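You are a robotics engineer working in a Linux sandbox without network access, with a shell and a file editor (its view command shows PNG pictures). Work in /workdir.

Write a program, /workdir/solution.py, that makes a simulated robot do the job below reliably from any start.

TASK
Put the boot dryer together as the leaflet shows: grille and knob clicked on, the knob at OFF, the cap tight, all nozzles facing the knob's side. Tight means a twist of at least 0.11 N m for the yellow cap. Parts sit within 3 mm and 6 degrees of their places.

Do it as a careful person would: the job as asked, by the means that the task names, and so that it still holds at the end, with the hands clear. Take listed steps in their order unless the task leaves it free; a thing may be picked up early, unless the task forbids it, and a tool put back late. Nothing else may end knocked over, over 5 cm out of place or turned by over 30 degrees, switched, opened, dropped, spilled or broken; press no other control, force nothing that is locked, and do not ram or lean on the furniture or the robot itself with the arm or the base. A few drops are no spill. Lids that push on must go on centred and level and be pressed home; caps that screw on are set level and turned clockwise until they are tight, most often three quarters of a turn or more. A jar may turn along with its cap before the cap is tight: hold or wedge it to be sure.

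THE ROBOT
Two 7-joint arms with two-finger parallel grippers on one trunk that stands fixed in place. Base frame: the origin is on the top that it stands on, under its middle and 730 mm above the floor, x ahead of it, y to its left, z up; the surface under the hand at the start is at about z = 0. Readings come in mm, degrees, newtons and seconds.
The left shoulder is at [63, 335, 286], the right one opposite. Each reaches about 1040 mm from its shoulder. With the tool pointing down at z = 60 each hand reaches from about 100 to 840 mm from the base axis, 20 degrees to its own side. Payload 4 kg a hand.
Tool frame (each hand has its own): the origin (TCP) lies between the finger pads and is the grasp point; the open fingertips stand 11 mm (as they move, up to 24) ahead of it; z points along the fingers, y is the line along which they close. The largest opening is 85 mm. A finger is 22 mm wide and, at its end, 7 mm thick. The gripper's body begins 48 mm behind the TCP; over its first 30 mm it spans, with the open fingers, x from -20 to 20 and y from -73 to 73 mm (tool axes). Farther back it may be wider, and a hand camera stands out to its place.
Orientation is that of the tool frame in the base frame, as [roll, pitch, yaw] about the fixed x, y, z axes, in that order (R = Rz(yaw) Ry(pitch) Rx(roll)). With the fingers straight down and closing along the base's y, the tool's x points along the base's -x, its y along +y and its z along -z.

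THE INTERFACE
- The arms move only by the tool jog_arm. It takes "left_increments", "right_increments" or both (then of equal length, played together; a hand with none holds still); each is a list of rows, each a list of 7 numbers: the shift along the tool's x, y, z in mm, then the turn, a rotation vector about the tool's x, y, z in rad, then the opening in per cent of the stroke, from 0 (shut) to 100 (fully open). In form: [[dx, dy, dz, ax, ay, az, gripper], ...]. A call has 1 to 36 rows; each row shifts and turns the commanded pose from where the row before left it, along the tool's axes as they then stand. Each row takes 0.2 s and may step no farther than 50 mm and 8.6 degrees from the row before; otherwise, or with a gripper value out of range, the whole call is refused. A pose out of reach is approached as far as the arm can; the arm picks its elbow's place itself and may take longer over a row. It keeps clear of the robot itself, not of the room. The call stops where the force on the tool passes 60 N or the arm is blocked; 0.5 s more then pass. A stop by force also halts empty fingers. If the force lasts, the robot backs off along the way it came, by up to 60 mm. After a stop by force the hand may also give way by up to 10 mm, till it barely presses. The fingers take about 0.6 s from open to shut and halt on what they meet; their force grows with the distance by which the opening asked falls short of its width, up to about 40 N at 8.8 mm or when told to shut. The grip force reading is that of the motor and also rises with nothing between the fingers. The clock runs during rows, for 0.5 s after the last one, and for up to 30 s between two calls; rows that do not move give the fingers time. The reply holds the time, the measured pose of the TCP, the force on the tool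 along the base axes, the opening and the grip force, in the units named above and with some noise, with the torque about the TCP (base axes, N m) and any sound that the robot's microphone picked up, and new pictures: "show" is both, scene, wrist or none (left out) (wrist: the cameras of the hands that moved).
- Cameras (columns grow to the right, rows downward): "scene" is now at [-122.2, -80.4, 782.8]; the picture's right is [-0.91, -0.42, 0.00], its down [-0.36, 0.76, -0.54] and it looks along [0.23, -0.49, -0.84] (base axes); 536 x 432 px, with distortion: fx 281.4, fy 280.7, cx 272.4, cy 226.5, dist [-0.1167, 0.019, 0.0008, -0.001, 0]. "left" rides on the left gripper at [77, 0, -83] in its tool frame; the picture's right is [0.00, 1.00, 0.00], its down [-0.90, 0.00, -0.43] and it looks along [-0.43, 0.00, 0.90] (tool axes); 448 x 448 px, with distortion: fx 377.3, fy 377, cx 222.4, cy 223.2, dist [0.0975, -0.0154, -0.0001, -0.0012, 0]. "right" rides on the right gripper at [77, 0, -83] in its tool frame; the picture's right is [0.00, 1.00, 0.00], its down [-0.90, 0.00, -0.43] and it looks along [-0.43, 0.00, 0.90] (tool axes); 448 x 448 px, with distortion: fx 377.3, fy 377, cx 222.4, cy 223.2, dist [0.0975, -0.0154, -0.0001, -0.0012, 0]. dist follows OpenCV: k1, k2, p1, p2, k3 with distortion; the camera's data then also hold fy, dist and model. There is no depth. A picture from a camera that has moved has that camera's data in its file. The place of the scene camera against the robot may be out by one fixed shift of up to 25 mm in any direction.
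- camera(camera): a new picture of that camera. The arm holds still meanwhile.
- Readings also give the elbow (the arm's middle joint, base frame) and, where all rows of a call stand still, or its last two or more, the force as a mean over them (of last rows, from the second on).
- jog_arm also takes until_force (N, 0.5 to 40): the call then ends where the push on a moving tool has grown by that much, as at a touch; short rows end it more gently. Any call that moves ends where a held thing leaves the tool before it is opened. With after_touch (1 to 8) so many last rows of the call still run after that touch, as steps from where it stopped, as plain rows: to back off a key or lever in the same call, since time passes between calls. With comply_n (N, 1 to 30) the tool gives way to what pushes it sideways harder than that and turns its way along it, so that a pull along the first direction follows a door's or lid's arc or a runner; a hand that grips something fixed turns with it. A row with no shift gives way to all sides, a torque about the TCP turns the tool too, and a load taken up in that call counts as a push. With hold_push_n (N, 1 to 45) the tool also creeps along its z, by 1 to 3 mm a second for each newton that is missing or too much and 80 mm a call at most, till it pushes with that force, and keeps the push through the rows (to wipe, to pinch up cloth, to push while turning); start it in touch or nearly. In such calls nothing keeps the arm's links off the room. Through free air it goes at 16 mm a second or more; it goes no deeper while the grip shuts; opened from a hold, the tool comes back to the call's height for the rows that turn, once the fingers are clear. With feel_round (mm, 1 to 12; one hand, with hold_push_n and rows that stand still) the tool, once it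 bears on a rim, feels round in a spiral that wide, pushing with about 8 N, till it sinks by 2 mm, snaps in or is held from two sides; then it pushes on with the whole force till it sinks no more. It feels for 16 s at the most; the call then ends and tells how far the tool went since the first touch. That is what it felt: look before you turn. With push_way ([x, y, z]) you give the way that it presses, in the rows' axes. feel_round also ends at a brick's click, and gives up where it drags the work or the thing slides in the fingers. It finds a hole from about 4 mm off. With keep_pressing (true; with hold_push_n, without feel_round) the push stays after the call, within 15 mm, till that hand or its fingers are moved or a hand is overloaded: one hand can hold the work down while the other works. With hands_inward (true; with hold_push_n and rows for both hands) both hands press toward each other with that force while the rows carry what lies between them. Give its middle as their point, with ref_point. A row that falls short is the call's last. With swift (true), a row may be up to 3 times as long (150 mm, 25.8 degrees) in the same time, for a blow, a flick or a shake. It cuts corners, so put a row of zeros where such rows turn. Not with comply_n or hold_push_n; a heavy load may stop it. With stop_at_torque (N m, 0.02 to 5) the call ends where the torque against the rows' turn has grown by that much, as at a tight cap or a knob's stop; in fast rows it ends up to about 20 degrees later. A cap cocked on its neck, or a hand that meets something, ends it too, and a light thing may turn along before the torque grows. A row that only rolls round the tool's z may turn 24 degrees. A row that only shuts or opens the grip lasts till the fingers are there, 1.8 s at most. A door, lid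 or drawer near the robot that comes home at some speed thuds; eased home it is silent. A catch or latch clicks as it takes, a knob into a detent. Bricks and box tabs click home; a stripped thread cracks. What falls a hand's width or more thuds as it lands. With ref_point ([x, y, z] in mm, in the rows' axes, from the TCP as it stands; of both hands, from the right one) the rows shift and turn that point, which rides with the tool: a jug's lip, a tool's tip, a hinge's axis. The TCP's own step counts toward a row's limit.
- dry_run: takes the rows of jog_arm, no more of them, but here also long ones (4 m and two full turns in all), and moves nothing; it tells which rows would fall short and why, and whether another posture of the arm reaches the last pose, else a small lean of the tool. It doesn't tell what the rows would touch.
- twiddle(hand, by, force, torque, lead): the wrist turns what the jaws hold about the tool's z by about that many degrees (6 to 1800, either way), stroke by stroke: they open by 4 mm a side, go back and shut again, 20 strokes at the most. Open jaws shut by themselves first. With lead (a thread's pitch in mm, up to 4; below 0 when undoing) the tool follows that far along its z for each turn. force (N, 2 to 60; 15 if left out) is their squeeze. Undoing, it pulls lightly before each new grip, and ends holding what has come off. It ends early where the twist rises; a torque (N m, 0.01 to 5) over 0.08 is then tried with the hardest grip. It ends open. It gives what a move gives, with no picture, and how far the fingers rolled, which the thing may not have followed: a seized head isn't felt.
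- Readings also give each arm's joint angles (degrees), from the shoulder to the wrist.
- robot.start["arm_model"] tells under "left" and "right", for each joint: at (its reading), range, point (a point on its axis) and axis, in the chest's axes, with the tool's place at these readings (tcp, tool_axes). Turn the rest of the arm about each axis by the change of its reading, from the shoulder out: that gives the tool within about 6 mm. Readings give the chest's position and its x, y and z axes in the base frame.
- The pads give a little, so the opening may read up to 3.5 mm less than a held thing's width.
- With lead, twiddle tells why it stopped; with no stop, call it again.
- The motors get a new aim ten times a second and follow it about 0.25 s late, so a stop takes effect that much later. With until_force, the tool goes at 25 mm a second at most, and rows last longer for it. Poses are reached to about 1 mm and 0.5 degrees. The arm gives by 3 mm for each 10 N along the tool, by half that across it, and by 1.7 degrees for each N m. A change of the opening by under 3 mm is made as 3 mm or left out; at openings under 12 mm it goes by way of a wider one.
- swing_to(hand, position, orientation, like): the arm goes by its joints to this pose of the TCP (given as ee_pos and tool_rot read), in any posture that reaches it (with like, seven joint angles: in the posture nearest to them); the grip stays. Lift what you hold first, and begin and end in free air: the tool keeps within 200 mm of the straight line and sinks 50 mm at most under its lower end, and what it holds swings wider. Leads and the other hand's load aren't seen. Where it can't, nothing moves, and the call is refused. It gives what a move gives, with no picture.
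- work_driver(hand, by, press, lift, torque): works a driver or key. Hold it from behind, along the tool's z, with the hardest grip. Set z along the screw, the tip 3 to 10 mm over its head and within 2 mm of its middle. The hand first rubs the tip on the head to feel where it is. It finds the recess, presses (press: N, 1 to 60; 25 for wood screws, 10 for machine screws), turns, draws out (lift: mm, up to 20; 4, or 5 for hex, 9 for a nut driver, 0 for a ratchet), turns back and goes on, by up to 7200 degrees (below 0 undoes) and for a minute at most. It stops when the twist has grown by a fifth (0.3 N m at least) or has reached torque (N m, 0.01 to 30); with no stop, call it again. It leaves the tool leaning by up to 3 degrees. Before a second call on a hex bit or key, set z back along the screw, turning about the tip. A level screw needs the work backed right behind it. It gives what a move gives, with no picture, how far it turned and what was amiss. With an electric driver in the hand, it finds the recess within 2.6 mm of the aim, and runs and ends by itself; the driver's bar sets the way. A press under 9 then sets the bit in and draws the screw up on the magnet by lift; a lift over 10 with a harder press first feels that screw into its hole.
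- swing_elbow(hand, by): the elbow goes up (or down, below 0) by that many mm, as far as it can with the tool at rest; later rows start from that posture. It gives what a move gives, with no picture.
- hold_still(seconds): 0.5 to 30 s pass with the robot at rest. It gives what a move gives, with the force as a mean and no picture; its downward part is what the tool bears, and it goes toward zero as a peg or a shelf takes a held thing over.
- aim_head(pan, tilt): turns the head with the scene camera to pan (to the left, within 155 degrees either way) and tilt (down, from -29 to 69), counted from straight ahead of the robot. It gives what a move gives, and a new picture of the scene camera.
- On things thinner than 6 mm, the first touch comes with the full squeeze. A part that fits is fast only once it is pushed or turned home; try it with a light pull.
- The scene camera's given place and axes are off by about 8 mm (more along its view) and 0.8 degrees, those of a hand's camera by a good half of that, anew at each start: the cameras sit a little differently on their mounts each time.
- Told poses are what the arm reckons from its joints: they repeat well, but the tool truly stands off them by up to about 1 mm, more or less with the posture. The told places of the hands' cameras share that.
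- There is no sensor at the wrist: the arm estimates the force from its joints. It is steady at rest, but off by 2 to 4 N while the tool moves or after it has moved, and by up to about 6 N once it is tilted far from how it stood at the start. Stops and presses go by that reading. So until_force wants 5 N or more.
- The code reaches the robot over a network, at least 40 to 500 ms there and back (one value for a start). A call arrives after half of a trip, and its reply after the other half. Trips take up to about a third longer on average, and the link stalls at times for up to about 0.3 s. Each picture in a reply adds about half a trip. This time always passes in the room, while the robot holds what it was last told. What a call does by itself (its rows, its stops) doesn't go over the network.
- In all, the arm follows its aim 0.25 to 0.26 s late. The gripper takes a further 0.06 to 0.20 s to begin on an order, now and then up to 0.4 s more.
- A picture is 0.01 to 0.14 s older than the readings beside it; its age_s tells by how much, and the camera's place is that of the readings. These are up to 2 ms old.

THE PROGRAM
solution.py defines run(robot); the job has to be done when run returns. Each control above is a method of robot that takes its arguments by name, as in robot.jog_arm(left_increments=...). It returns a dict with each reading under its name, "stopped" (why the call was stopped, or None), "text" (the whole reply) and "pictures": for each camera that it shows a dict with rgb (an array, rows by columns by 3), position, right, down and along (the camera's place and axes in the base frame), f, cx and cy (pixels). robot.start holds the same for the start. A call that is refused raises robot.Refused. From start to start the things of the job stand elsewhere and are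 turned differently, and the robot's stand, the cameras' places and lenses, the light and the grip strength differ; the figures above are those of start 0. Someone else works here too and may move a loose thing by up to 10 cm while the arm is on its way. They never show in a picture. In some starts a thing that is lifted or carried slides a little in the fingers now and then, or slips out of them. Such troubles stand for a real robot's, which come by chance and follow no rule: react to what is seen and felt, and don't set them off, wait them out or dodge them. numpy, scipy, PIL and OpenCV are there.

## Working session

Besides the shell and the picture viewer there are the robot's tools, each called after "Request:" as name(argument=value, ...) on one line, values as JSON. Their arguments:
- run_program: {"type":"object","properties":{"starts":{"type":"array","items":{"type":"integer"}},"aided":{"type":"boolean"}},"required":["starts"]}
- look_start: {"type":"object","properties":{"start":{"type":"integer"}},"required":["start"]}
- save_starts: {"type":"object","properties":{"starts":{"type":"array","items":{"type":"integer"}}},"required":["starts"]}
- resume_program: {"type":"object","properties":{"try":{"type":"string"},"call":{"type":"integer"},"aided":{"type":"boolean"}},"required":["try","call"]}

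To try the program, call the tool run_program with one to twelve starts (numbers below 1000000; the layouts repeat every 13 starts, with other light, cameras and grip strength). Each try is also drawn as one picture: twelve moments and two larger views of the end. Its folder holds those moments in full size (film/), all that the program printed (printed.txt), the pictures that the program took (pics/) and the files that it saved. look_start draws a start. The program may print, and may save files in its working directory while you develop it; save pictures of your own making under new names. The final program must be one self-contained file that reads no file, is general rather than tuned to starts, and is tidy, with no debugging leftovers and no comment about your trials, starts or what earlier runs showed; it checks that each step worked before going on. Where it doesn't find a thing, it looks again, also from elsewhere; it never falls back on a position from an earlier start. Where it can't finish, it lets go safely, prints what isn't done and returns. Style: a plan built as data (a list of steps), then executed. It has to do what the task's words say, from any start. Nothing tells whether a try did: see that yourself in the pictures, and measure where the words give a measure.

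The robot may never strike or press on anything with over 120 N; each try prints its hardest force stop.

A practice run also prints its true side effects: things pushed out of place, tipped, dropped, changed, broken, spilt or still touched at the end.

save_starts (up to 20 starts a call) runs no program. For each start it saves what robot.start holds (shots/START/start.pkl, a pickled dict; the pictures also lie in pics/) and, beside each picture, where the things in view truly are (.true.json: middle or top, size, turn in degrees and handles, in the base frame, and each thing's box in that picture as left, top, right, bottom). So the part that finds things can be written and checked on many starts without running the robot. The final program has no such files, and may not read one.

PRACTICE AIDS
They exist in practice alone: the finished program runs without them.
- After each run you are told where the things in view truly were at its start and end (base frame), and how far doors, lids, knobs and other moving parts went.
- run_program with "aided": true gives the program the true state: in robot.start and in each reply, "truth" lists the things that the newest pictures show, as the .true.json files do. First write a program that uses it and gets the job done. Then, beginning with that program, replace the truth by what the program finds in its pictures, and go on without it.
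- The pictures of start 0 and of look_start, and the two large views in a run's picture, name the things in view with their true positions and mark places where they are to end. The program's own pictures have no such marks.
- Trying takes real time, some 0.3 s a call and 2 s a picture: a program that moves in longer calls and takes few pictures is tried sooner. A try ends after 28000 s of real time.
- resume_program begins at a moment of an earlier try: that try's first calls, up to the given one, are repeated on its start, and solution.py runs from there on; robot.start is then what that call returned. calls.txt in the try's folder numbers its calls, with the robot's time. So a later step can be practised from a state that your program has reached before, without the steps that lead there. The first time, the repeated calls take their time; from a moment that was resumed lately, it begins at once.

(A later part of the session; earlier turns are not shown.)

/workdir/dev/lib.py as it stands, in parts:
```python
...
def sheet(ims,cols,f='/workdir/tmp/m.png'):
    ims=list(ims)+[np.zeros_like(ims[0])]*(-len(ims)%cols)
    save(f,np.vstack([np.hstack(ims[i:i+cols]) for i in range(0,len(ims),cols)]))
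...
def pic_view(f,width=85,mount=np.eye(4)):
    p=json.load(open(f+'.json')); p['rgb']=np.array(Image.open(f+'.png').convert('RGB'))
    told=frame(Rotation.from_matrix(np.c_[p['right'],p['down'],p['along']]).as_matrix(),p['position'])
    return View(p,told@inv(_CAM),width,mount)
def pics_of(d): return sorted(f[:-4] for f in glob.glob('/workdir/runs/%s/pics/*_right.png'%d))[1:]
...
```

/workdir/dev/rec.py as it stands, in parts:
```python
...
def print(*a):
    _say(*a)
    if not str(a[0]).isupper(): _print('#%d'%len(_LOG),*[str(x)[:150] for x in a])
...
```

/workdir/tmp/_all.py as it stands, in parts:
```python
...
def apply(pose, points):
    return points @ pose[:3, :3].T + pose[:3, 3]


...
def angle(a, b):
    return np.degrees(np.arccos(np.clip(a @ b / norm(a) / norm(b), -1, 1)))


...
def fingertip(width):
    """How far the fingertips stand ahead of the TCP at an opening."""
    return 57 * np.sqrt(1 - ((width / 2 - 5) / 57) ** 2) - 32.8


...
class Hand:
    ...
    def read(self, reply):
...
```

```bash
cd /workdir && cat > tmp/b10.py <<'E'
exec(open('dev/lib.py').read())
for d in sorted(glob.glob('runs/04[0156]_start*')):
    d=d[5:]; F=pics_of(d)
    for f in F[10:22]:
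        T=pic_view(f).tool
        if T[2,3]<45:
            tip=[apply(T,np.array([x,0,fingertip(47)]))[2] for x in (-11,11)]
            print(d,f[-9:-6],np.round(T[:3,3]),'tilt %.0f'%angle(T[:3,2],-Z),'tip corners z',np.round(tip,1),'SLIP' if 'filter slipped' in open('runs/'+d+'/printed.txt').read() else '')
            break
E
python3 tmp/b10.py
```

```text
040_start52 046 [ 402. -954.   27.] tilt 0 tip corners z [5.7 5.8] 
040_start53 048 [ 337. -795.   26.] tilt 0 tip corners z [5.3 5.3] 
040_start54 046 [ 377. -869.   27.] tilt 0 tip corners z [5.6 5.7] 
040_start55 048 [ 369. -984.   30.] tilt 20 tip corners z [14.   6.5] 
040_start56 043 [ 398. -944.   31.] tilt 0 tip corners z [9.4 9.5] 
040_start57 045 [ 372. -937.   26.] tilt 0 tip corners z [4.7 4.8] 
040_start58 044 [ 307. -884.   26.] tilt 0 tip corners z [4.8 4.8] 
041_start56 040 [ 386. -939.   24.] tilt 0 tip corners z [3.1 3.1] 
041_start59 044 [ 407. -879.   26.] tilt 0 tip corners z [5.1 5.1] 
041_start60 044 [ 399. -874.   26.] tilt 0 tip corners z [4.4 4.4] 
041_start61 044 [ 354. -931.   26.] tilt 0 tip corners z [5.1 5.2] 
041_start62 046 [ 389. -987.   27.] tilt 10 tip corners z [8.3 4.6] 
041_start63 042 [ 368. -770.   25.] tilt 0 tip corners z [4.2 4.2] 
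041_start64 044 [ 397. -866.   26.] tilt 0 tip corners z [5.3 5.4] 
045_start65 048 [ 404. -953.   28.] tilt 0 tip corners z [6.5 6.5] 
045_start66 046 [ 335. -795.   27.] tilt 0 tip corners z [5.7 5.8] 
045_start67 045 [ 376. -871.   26.] tilt 0 tip corners z [4.9 4.9] 
045_start68 048 [ 370. -983.   31.] tilt 20 tip corners z [15.1  7.6] SLIP
045_start69 045 [ 383. -935.   26.] tilt 0 tip corners z [4.9 4.9] 
045_start70 046 [ 373. -938.   26.] tilt 0 tip corners z [4.8 4.8] 
045_start71 045 [ 306. -883.   27.] tilt 0 tip corners z [6. 6.] 
046_start72 041 [ 406. -880.   26.] tilt 0 tip corners z [4.7 4.7] 
046_start73 044 [ 401. -874.   27.] tilt 0 tip corners z [5.5 5.4] SLIP
046_start74 046 [ 354. -933.   27.] tilt 0 tip corners z [5.9 5.9] 
046_start75 046 [ 390. -986.   28.] tilt 10 tip corners z [8.8 4.9] 
046_start76 042 [ 367. -771.   26.] tilt 0 tip corners z [4.4 4.5] 
046_start77 042 [ 399. -864.   26.] tilt 0 tip corners z [5.2 5.2] 
046_start78 048 [ 402. -953.   26.] tilt 0 tip corners z [5.3 5.2] 
```

Request:
run_program(starts=[1003,2017,30011,40522,150001,612347,900124])

```text
start 1003: the program ran to its end; ended at 849 s after 462 calls; force stops 0; side effects: none; picture: runs/047_start1003/film.png
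truly, at the start (base frame, mm): fan housing middle [213.0, -571.0, 38.0], turned 86.0 degrees; air duct middle [285.0, -939.0, 51.0], turned 107.0 degrees; air duct middle [209.0, -962.0, 51.0], turned 107.0 degrees; air duct middle [264.0, -870.0, 51.0], turned 107.0 degrees; air duct middle [188.0, -893.0, 51.0], turned 107.0 degrees; air duct middle [244.0, -801.0, 51.0], turned 107.0 degrees; air duct middle [167.0, -824.0, 51.0], turned 107.0 degrees; orange boot nozzle middle [227.0, -356.0, 56.0], turned 97.0 degrees; blue shoe nozzle middle [195.0, -291.0, 59.0], turned 97.0 degrees; orange boot nozzle middle [209.0, -221.0, 56.0], turned 97.0 degrees; blue shoe nozzle middle [178.0, -156.0, 59.0], turned 97.0 degrees; white filter middle [377.0, -871.0, 8.0], turned 84.0 degrees; green scent capsule middle [422.0, -453.0, 21.0], turned 102.0 degrees; blue grille middle [378.0, -775.0, 12.0], turned 84.0 degrees; yellow cap middle [332.0, -325.0, 13.0], turned 99.0 degrees; timer knob middle [366.0, -200.0, 9.0], turned 167.0 degrees
truly, at the end (base frame, mm): fan housing middle [213.0, -571.0, 38.0], turned 86.0 degrees; air duct middle [178.0, -443.0, 160.0], turned 176.0 degrees; air duct middle [160.0, -692.0, 160.0], turned 176.0 degrees; air duct middle [165.0, -612.0, 90.0], turned 86.0 degrees; air duct middle [160.0, -693.0, 90.0], turned 86.0 degrees; air duct middle [177.0, -443.0, 90.0], turned 176.0 degrees; air duct middle [172.0, -523.0, 90.0], turned 86.0 degrees; orange boot nozzle middle [182.0, -695.0, 235.0], turned 86.0 degrees; orange boot nozzle middle [200.0, -445.0, 235.0], turned 86.0 degrees; blue shoe nozzle middle [172.0, -522.0, 168.0], turned 86.0 degrees; blue grille middle [245.0, -664.0, 71.0], turned 86.0 degrees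; yellow cap middle [252.0, -559.0, 78.0], turned 49.0 degrees; timer knob middle [259.0, -469.0, 75.0], turned 85.0 degrees; red side board middle [390.0, 70.0, 43.0], turned 90.0 degrees; red side board middle [336.0, 70.0, 43.0], turned 90.0 degrees; divider middle [282.0, 70.0, 43.0], turned 90.0 degrees
Trying again to lay the filter in the recess: the filter was not where it had been seen.
The boot dryer is put together.

start 2017: the program ran to its end; ended at 1014 s after 495 calls; force stops 0; side effects: none; picture: runs/047_start2017/film.png
truly, at the start (base frame, mm): fan housing middle [213.0, -571.0, 38.0], turned 86.0 degrees; air duct middle [286.0, -939.0, 51.0], turned 107.0 degrees; air duct middle [209.0, -962.0, 51.0], turned 107.0 degrees; air duct middle [265.0, -870.0, 51.0], turned 107.0 degrees; air duct middle [188.0, -893.0, 51.0], turned 107.0 degrees; air duct middle [244.0, -801.0, 51.0], turned 107.0 degrees; air duct middle [167.0, -824.0, 51.0], turned 107.0 degrees; orange boot nozzle middle [227.0, -355.0, 56.0], turned 97.0 degrees; blue shoe nozzle middle [195.0, -291.0, 59.0], turned 97.0 degrees; orange boot nozzle middle [210.0, -221.0, 56.0], turned 97.0 degrees; blue shoe nozzle middle [178.0, -156.0, 59.0], turned 97.0 degrees; white filter middle [378.0, -871.0, 8.0], turned 84.0 degrees; green scent capsule middle [422.0, -453.0, 21.0], turned 102.0 degrees; blue grille middle [378.0, -775.0, 12.0], turned 85.0 degrees; yellow cap middle [332.0, -324.0, 13.0], turned 99.0 degrees; timer knob middle [366.0, -199.0, 9.0], turned 167.0 degrees
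truly, at the end (base frame, mm): fan housing middle [213.0, -571.0, 38.0], turned 86.0 degrees; air duct middle [178.0, -443.0, 160.0], turned 176.0 degrees; air duct middle [159.0, -692.0, 160.0], turned 175.0 degrees; air duct middle [165.0, -612.0, 90.0], turned 86.0 degrees; air duct middle [159.0, -692.0, 90.0], turned 86.0 degrees; air duct middle [178.0, -443.0, 90.0], turned 176.0 degrees; air duct middle [172.0, -523.0, 90.0], turned 85.0 degrees; orange boot nozzle middle [181.0, -693.0, 235.0], turned 85.0 degrees; blue shoe nozzle middle [165.0, -612.0, 168.0], turned 85.0 degrees; orange boot nozzle middle [201.0, -445.0, 235.0], turned 86.0 degrees; blue shoe nozzle middle [172.0, -523.0, 168.0], turned 85.0 degrees; blue grille middle [244.0, -663.0, 71.0], turned 86.0 degrees; yellow cap middle [252.0, -559.0, 78.0], turned 51.0 degrees; timer knob middle [259.0, -469.0, 75.0], turned 87.0 degrees; red side board middle [390.0, 70.0, 43.0], turned 90.0 degrees; red side board middle [336.0, 70.0, 43.0], turned 90.0 degrees
Trying again to set the grille over the filter: the grille was not where it had been seen.
Trying again to put the capsule in the neck: the capsule slipped out of the fingers.
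The boot dryer is put together.

start 30011: the program ran to its end; ended at 910 s after 464 calls; force stops 0; side effects: none; picture: runs/047_start30011/film.png
truly, at the start (base frame, mm): fan housing middle [233.0, -481.0, 38.0], turned 85.0 degrees; air duct middle [285.0, -844.0, 51.0], turned 102.0 degrees; air duct middle [206.0, -861.0, 51.0], turned 102.0 degrees; air duct middle [270.0, -774.0, 51.0], turned 102.0 degrees; air duct middle [192.0, -790.0, 51.0], turned 102.0 degrees; air duct middle [255.0, -703.0, 51.0], turned 102.0 degrees; air duct middle [177.0, -720.0, 51.0], turned 102.0 degrees; orange boot nozzle middle [199.0, -245.0, 56.0], turned 93.0 degrees; blue shoe nozzle middle [172.0, -178.0, 59.0], turned 93.0 degrees; orange boot nozzle middle [192.0, -109.0, 56.0], turned 93.0 degrees; blue shoe nozzle middle [166.0, -42.0, 59.0], turned 93.0 degrees; white filter middle [406.0, -878.0, 8.0], turned 89.0 degrees; green scent capsule middle [381.0, -350.0, 21.0], turned 106.0 degrees; blue grille middle [375.0, -747.0, 12.0], turned 90.0 degrees; yellow cap middle [336.0, -252.0, 13.0], turned 123.0 degrees; timer knob middle [274.0, -31.0, 9.0], turned 163.0 degrees
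truly, at the end (base frame, mm): fan housing middle [234.0, -480.0, 38.0], turned 86.0 degrees; air duct middle [199.0, -352.0, 160.0], turned 85.0 degrees; air duct middle [180.0, -602.0, 160.0], turned -4.0 degrees; air duct middle [186.0, -522.0, 90.0], turned 86.0 degrees; air duct middle [180.0, -602.0, 90.0], turned 85.0 degrees; air duct middle [199.0, -352.0, 90.0], turned 176.0 degrees; air duct middle [193.0, -432.0, 90.0], turned 176.0 degrees; blue shoe nozzle middle [186.0, -522.0, 168.0], turned 86.0 degrees; orange boot nozzle middle [222.0, -353.0, 235.0], turned 85.0 degrees; blue shoe nozzle middle [192.0, -432.0, 168.0], turned 86.0 degrees; blue grille middle [265.0, -573.0, 71.0], turned 86.0 degrees; yellow cap middle [273.0, -468.0, 78.0], turned 84.0 degrees; timer knob middle [280.0, -379.0, 75.0], turned 86.0 degrees; red side board middle [390.0, 170.0, 43.0], turned 90.0 degrees; red side board middle [336.0, 170.0, 43.0], turned 90.0 degrees; divider middle [282.0, 170.0, 43.0], turned 90.0 degrees
Trying again to set the cap on the neck: the cap was not where it had been seen.
The boot dryer is put together.

start 40522: the program ran to its end; ended at 954 s after 468 calls; force stops 0; side effects: none; picture: runs/047_start40522/film.png
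truly, at the start (base frame, mm): fan housing middle [213.0, -505.0, 38.0], turned 87.0 degrees; air duct middle [231.0, -874.0, 51.0], turned 95.0 degrees; air duct middle [151.0, -882.0, 51.0], turned 95.0 degrees; air duct middle [224.0, -803.0, 51.0], turned 95.0 degrees; air duct middle [144.0, -810.0, 51.0], turned 95.0 degrees; air duct middle [217.0, -731.0, 51.0], turned 95.0 degrees; air duct middle [138.0, -738.0, 51.0], turned 95.0 degrees; orange boot nozzle middle [209.0, -216.0, 56.0], turned 109.0 degrees; blue shoe nozzle middle [165.0, -159.0, 59.0], turned 109.0 degrees; orange boot nozzle middle [164.0, -88.0, 56.0], turned 109.0 degrees; blue shoe nozzle middle [120.0, -31.0, 59.0], turned 109.0 degrees; green scent capsule middle [420.0, -315.0, 21.0], turned 116.0 degrees; blue grille middle [386.0, -686.0, 12.0], turned 74.0 degrees; yellow cap middle [275.0, -136.0, 13.0], turned 80.0 degrees; timer knob middle [353.0, -100.0, 9.0], turned 129.0 degrees; red side board middle [390.0, 170.0, 43.0], turned 90.0 degrees
truly, at the end (base frame, mm): fan housing middle [212.0, -505.0, 38.0], turned 87.0 degrees; air duct middle [175.0, -378.0, 160.0], turned 86.0 degrees; air duct middle [161.0, -628.0, 160.0], turned 87.0 degrees; air duct middle [160.0, -627.0, 90.0], turned 87.0 degrees; air duct middle [175.0, -378.0, 90.0], turned 177.0 degrees; air duct middle [171.0, -458.0, 90.0], turned 87.0 degrees; orange boot nozzle middle [183.0, -629.0, 235.0], turned 86.0 degrees; orange boot nozzle middle [199.0, -379.0, 235.0], turned 86.0 degrees; blue shoe nozzle middle [170.0, -458.0, 168.0], turned 87.0 degrees; blue grille middle [245.0, -597.0, 71.0], turned 87.0 degrees; yellow cap middle [251.0, -493.0, 78.0], turned 3.0 degrees; timer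 knob middle [256.0, -403.0, 75.0], turned 87.0 degrees; red side board middle [390.0, 170.0, 43.0], turned 90.0 degrees; red side board middle [336.0, 170.0, 43.0], turned 90.0 degrees; divider middle [282.0, 170.0, 43.0], turned 90.0 degrees; divider middle [228.0, 170.0, 43.0], turned 90.0 degrees
Trying again to lay the filter in the recess: the arm fell short of a pose.
Trying again to lay the filter in the recess: the filter was not where it had been seen.
The boot dryer is put together.

start 150001: the program ran to its end; ended at 860 s after 465 calls; force stops 0; side effects: none; picture: runs/047_start150001/film.png
truly, at the start (base frame, mm): fan housing middle [233.0, -482.0, 38.0], turned 85.0 degrees; air duct middle [284.0, -845.0, 51.0], turned 102.0 degrees; air duct middle [206.0, -861.0, 51.0], turned 102.0 degrees; air duct middle [269.0, -774.0, 51.0], turned 102.0 degrees; air duct middle [191.0, -790.0, 51.0], turned 102.0 degrees; air duct middle [255.0, -704.0, 51.0], turned 102.0 degrees; air duct middle [176.0, -720.0, 51.0], turned 102.0 degrees; orange boot nozzle middle [199.0, -245.0, 56.0], turned 93.0 degrees; blue shoe nozzle middle [172.0, -178.0, 59.0], turned 93.0 degrees; orange boot nozzle middle [192.0, -109.0, 56.0], turned 93.0 degrees; blue shoe nozzle middle [166.0, -42.0, 59.0], turned 93.0 degrees; white filter middle [406.0, -878.0, 8.0], turned 89.0 degrees; green scent capsule middle [381.0, -351.0, 21.0], turned 106.0 degrees; yellow cap middle [336.0, -252.0, 13.0], turned 123.0 degrees; timer knob middle [274.0, -32.0, 9.0], turned 163.0 degrees; red side board middle [390.0, 170.0, 43.0], turned 90.0 degrees
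truly, at the end (base frame, mm): fan housing middle [233.0, -482.0, 38.0], turned 85.0 degrees; air duct middle [199.0, -353.0, 160.0], turned 85.0 degrees; air duct middle [179.0, -603.0, 160.0], turned -6.0 degrees; air duct middle [185.0, -523.0, 90.0], turned 85.0 degrees; air duct middle [179.0, -603.0, 90.0], turned 85.0 degrees; air duct middle [199.0, -354.0, 90.0], turned 175.0 degrees; air duct middle [193.0, -433.0, 90.0], turned 175.0 degrees; blue shoe nozzle middle [185.0, -523.0, 168.0], turned 85.0 degrees; orange boot nozzle middle [221.0, -355.0, 235.0], turned 85.0 degrees; blue shoe nozzle middle [193.0, -433.0, 168.0], turned 85.0 degrees; blue grille middle [264.0, -575.0, 71.0], turned 85.0 degrees; yellow cap middle [272.0, -470.0, 78.0], turned 78.0 degrees; timer knob middle [280.0, -380.0, 75.0], turned 86.0 degrees; red side board middle [390.0, 170.0, 43.0], turned 90.0 degrees; red side board middle [336.0, 170.0, 43.0], turned 90.0 degrees; divider middle [282.0, 170.0, 43.0], turned 90.0 degrees
Trying again to set the cap on the neck: the cap was not where it had been seen.
The boot dryer is put together.

start 612347: the program ran to its end; ended at 872 s after 436 calls; force stops 0; side effects: none; picture: runs/047_start612347/film.png
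truly, at the start (base frame, mm): fan housing middle [252.0, -486.0, 38.0], turned 92.0 degrees; air duct middle [281.0, -881.0, 51.0], turned 101.0 degrees; air duct middle [203.0, -897.0, 51.0], turned 101.0 degrees; air duct middle [267.0, -811.0, 51.0], turned 101.0 degrees; air duct middle [188.0, -827.0, 51.0], turned 101.0 degrees; air duct middle [253.0, -740.0, 51.0], turned 101.0 degrees; air duct middle [174.0, -756.0, 51.0], turned 101.0 degrees; orange boot nozzle middle [243.0, -204.0, 56.0], turned 102.0 degrees; blue shoe nozzle middle [205.0, -143.0, 59.0], turned 102.0 degrees; orange boot nozzle middle [213.0, -71.0, 56.0], turned 102.0 degrees; blue shoe nozzle middle [176.0, -10.0, 59.0], turned 102.0 degrees; white filter middle [400.0, -874.0, 8.0], turned 93.0 degrees; green scent capsule middle [418.0, -243.0, 21.0], turned 83.0 degrees; blue grille middle [393.0, -713.0, 12.0], turned 88.0 degrees; yellow cap middle [329.0, -144.0, 13.0], turned 77.0 degrees; timer knob middle [361.0, -56.0, 9.0], turned 142.0 degrees
truly, at the end (base frame, mm): fan housing middle [252.0, -484.0, 38.0], turned 92.0 degrees; air duct middle [203.0, -360.0, 160.0], turned 92.0 degrees; air duct middle [212.0, -611.0, 160.0], turned 92.0 degrees; air duct middle [209.0, -530.0, 90.0], turned 92.0 degrees; air duct middle [212.0, -610.0, 90.0], turned 92.0 degrees; air duct middle [202.0, -360.0, 90.0], turned -178.0 degrees; air duct middle [206.0, -440.0, 90.0], turned -178.0 degrees; orange boot nozzle middle [234.0, -610.0, 235.0], turned 92.0 degrees; blue shoe nozzle middle [209.0, -530.0, 168.0], turned 92.0 degrees; orange boot nozzle middle [226.0, -359.0, 235.0], turned 92.0 degrees; blue shoe nozzle middle [206.0, -440.0, 168.0], turned 92.0 degrees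; green scent capsule middle [289.0, -466.0, 64.0], turned 63.0 degrees; blue grille middle [294.0, -572.0, 71.0], turned 93.0 degrees; yellow cap middle [289.0, -467.0, 78.0], turned 20.0 degrees; timer knob middle [286.0, -377.0, 75.0], turned 93.0 degrees; red side board middle [390.0, 170.0, 43.0], turned 90.0 degrees
The boot dryer is put together.

start 900124: the program ran to its end; ended at 794 s after 439 calls; force stops 0; side effects: none; picture: runs/047_start900124/film.png
truly, at the start (base frame, mm): fan housing middle [212.0, -582.0, 38.0], turned 100.0 degrees; air duct middle [270.0, -961.0, 51.0], turned 108.0 degrees; air duct middle [194.0, -985.0, 51.0], turned 108.0 degrees; air duct middle [248.0, -892.0, 51.0], turned 108.0 degrees; air duct middle [172.0, -917.0, 51.0], turned 108.0 degrees; air duct middle [226.0, -824.0, 51.0], turned 108.0 degrees; air duct middle [150.0, -848.0, 51.0], turned 108.0 degrees; orange boot nozzle middle [230.0, -354.0, 56.0], turned 95.0 degrees; blue shoe nozzle middle [200.0, -288.0, 59.0], turned 95.0 degrees; orange boot nozzle middle [217.0, -218.0, 56.0], turned 95.0 degrees; blue shoe nozzle middle [188.0, -153.0, 59.0], turned 95.0 degrees; white filter middle [383.0, -936.0, 8.0], turned 120.0 degrees; green scent capsule middle [368.0, -390.0, 21.0], turned 94.0 degrees; blue grille middle [389.0, -795.0, 12.0], turned 65.0 degrees; yellow cap middle [309.0, -267.0, 13.0], turned 60.0 degrees; timer knob middle [295.0, -171.0, 9.0], turned 161.0 degrees
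truly, at the end (base frame, mm): fan housing middle [212.0, -582.0, 38.0], turned 100.0 degrees; air duct middle [147.0, -467.0, 160.0], turned 9.0 degrees; air duct middle [189.0, -713.0, 160.0], turned 100.0 degrees; air duct middle [176.0, -634.0, 90.0], turned 99.0 degrees; air duct middle [189.0, -713.0, 90.0], turned 100.0 degrees; air duct middle [147.0, -467.0, 90.0], turned 100.0 degrees; air duct middle [160.0, -545.0, 90.0], turned 99.0 degrees; orange boot nozzle middle [212.0, -709.0, 235.0], turned 99.0 degrees; blue shoe nozzle middle [176.0, -634.0, 168.0], turned 99.0 degrees; orange boot nozzle middle [170.0, -463.0, 235.0], turned 99.0 degrees; blue shoe nozzle middle [161.0, -545.0, 168.0], turned 99.0 degrees; blue grille middle [265.0, -664.0, 71.0], turned 100.0 degrees; yellow cap middle [247.0, -560.0, 78.0], turned -3.0 degrees; timer knob middle [232.0, -472.0, 75.0], turned 101.0 degrees; red side board middle [390.0, 70.0, 43.0], turned 90.0 degrees; red side board middle [336.0, 70.0, 43.0], turned 90.0 degrees
The boot dryer is put together.
```

```bash
cd /workdir && cat > tmp/b11.py <<'E'
exec(open('dev/lib.py').read())
ims=[]
def add(f,t):
    im=np.array(Image.open(f+'.png').convert('RGB')); cv2.putText(im,t,(5,20),0,.7,(255,0,255),2); ims.append(cv2.resize(im,None,fx=.6,fy=.6,interpolation=cv2.INTER_AREA))
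F=pics_of('047_start40522')
for i in range(10,28):
    T=pic_view(F[i]).tool; print(F[i][-9:-6],np.round(T[:3,3]),end='; ')
    if i in (10,11,12,17,18,19,20,21): add(F[i],'40522 %s'%F[i][-9:-6])
for s in (1003,30011,40522,150001):
    F=pics_of('047_start%d'%s)
    for i in (-6,-1): add(F[i],'%d %s'%(s,F[i][-9:-6]))
F=pics_of('047_start2017')
for i in range(26,42,2): add(F[i],'2017 %s'%F[i][-9:-6])
sheet(ims,8)
E
python3 tmp/b11.py; awk '{printf "%s:%.1f%s ", $1, $2-p, ($4=="jog_arm"?"":$4); p=$2}' runs/047_start40522/calls.txt | tr ' ' '\n' | sed -n '24,66p' | tr '\n' ' '
```

```text
040 [ 336. -796.  117.]; 053 [ 280. -940.  343.]; 055 [ 281. -760.  344.]; 057 [ 280. -580.  344.]; 060 [ 280. -400.  344.]; 062 [ 281. -220.  344.]; 066 [280. -40. 344.]; 069 [ 335. -796.  119.]; 072 [ 260. -860.  230.]; 075 [ 354. -838.  249.]; 077 [ 374. -769.  248.]; 083 [ 361. -813.  117.]; 089 [ 362. -811.   26.]; 098 [ 246. -598.  138.]; 102 [ 246. -596.  101.]; 109 [ 246. -593.  176.]; 112 [ 385. -685.  125.]; 118 [ 386. -684.   34.]; 24:6.4swing_to 25:2.0 26:0.8 27:23.9 28:8.7swing_to 29:2.9 30:0.9 31:1.3 32:2.6 33:1.1 34:1.1 35:1.1 36:1.1 37:2.1 38:2.7 39:4.4 40:0.9 41:2.3 42:0.8 43:2.3 44:0.9 45:2.3 46:0.9 47:2.2 48:0.9 49:6.2swing_to 50:2.1 51:0.9 52:12.3 53:0.9 54:1.6 55:2.3 56:0.9 57:3.2 58:0.9 59:4.1 60:0.8 61:12.8 62:7.7swing_to 63:2.9 64:0.9 65:1.2 66:2.7 
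```

View /workdir/tmp/m.png

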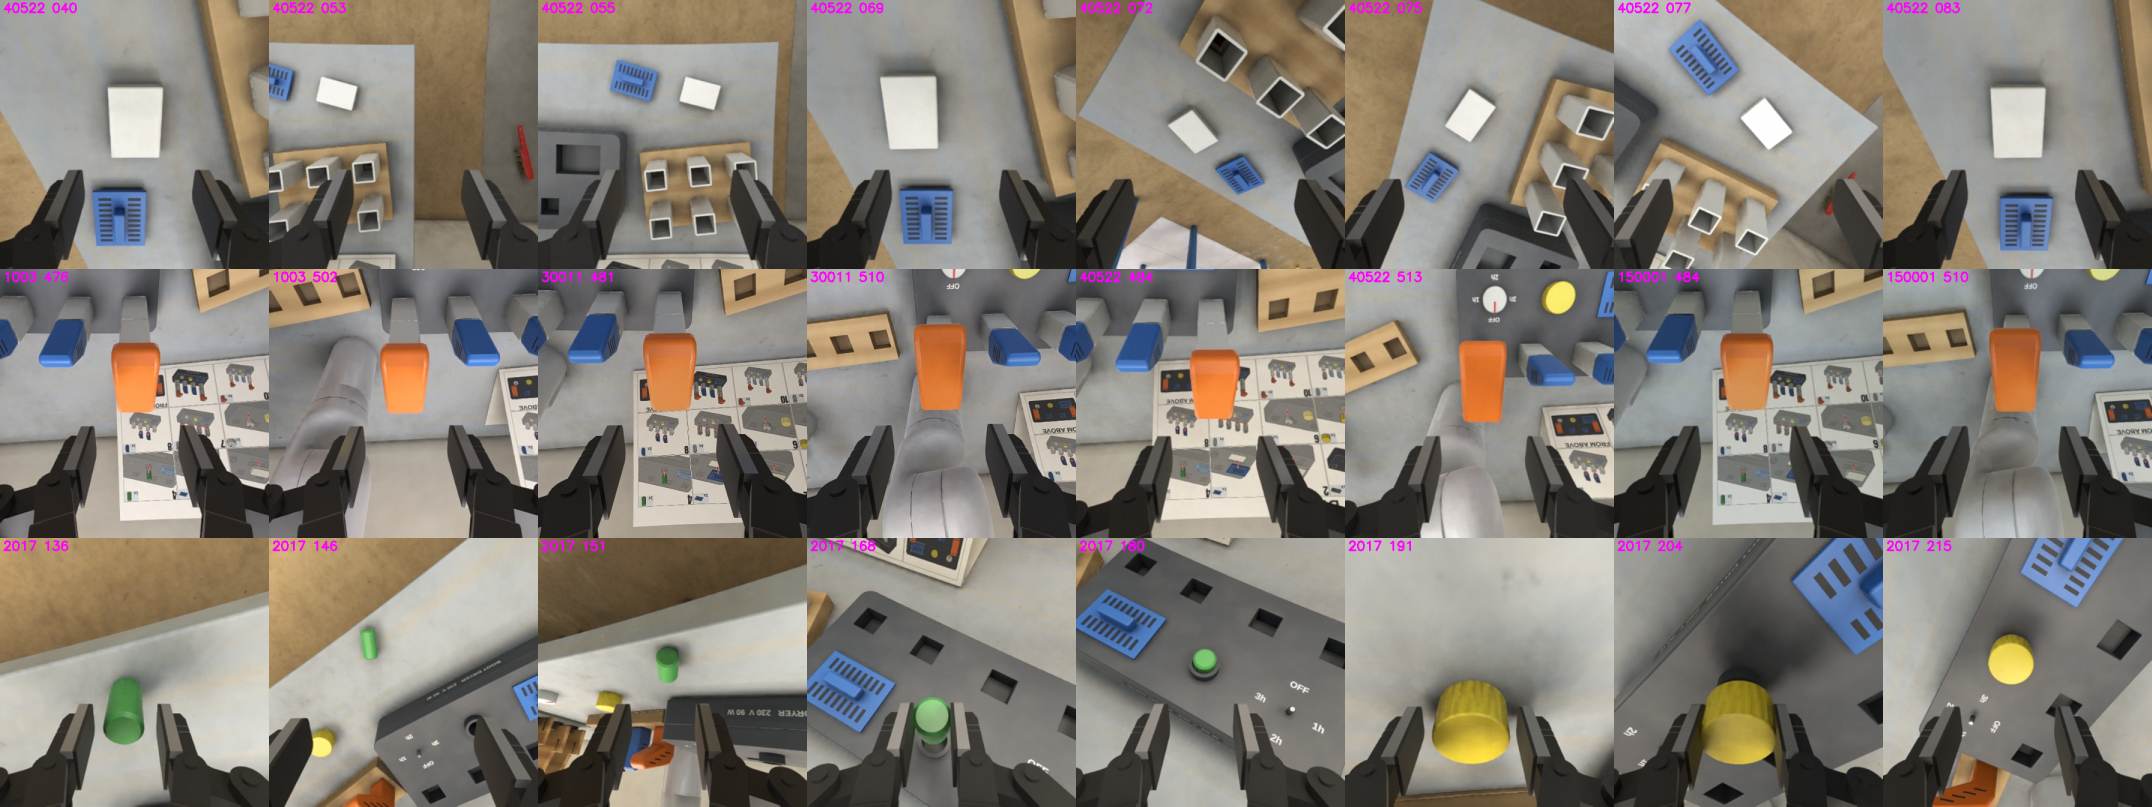

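```bash
cd /workdir && cmp solution.py tmp/sol_045.py && cmp solution.py runs/047_start1003/solution.py && echo same; wc -l solution.py; grep -nE "open\(|pickle|truth|import os|debug|TODO|trial|start [0-9]" solution.py; grep -c "print(" solution.py; cat runs/04[567]_start*/printed.txt | sed 's/.*: the [a-z]* \(nozzle \)\?//' | sort | uniq -c
```

```text
same
1963 solution.py
6
     21 The boot dryer is put together.
      1 fell short of a pose.
      3 slipped out of the fingers.
      9 was not where it had been seen.
```

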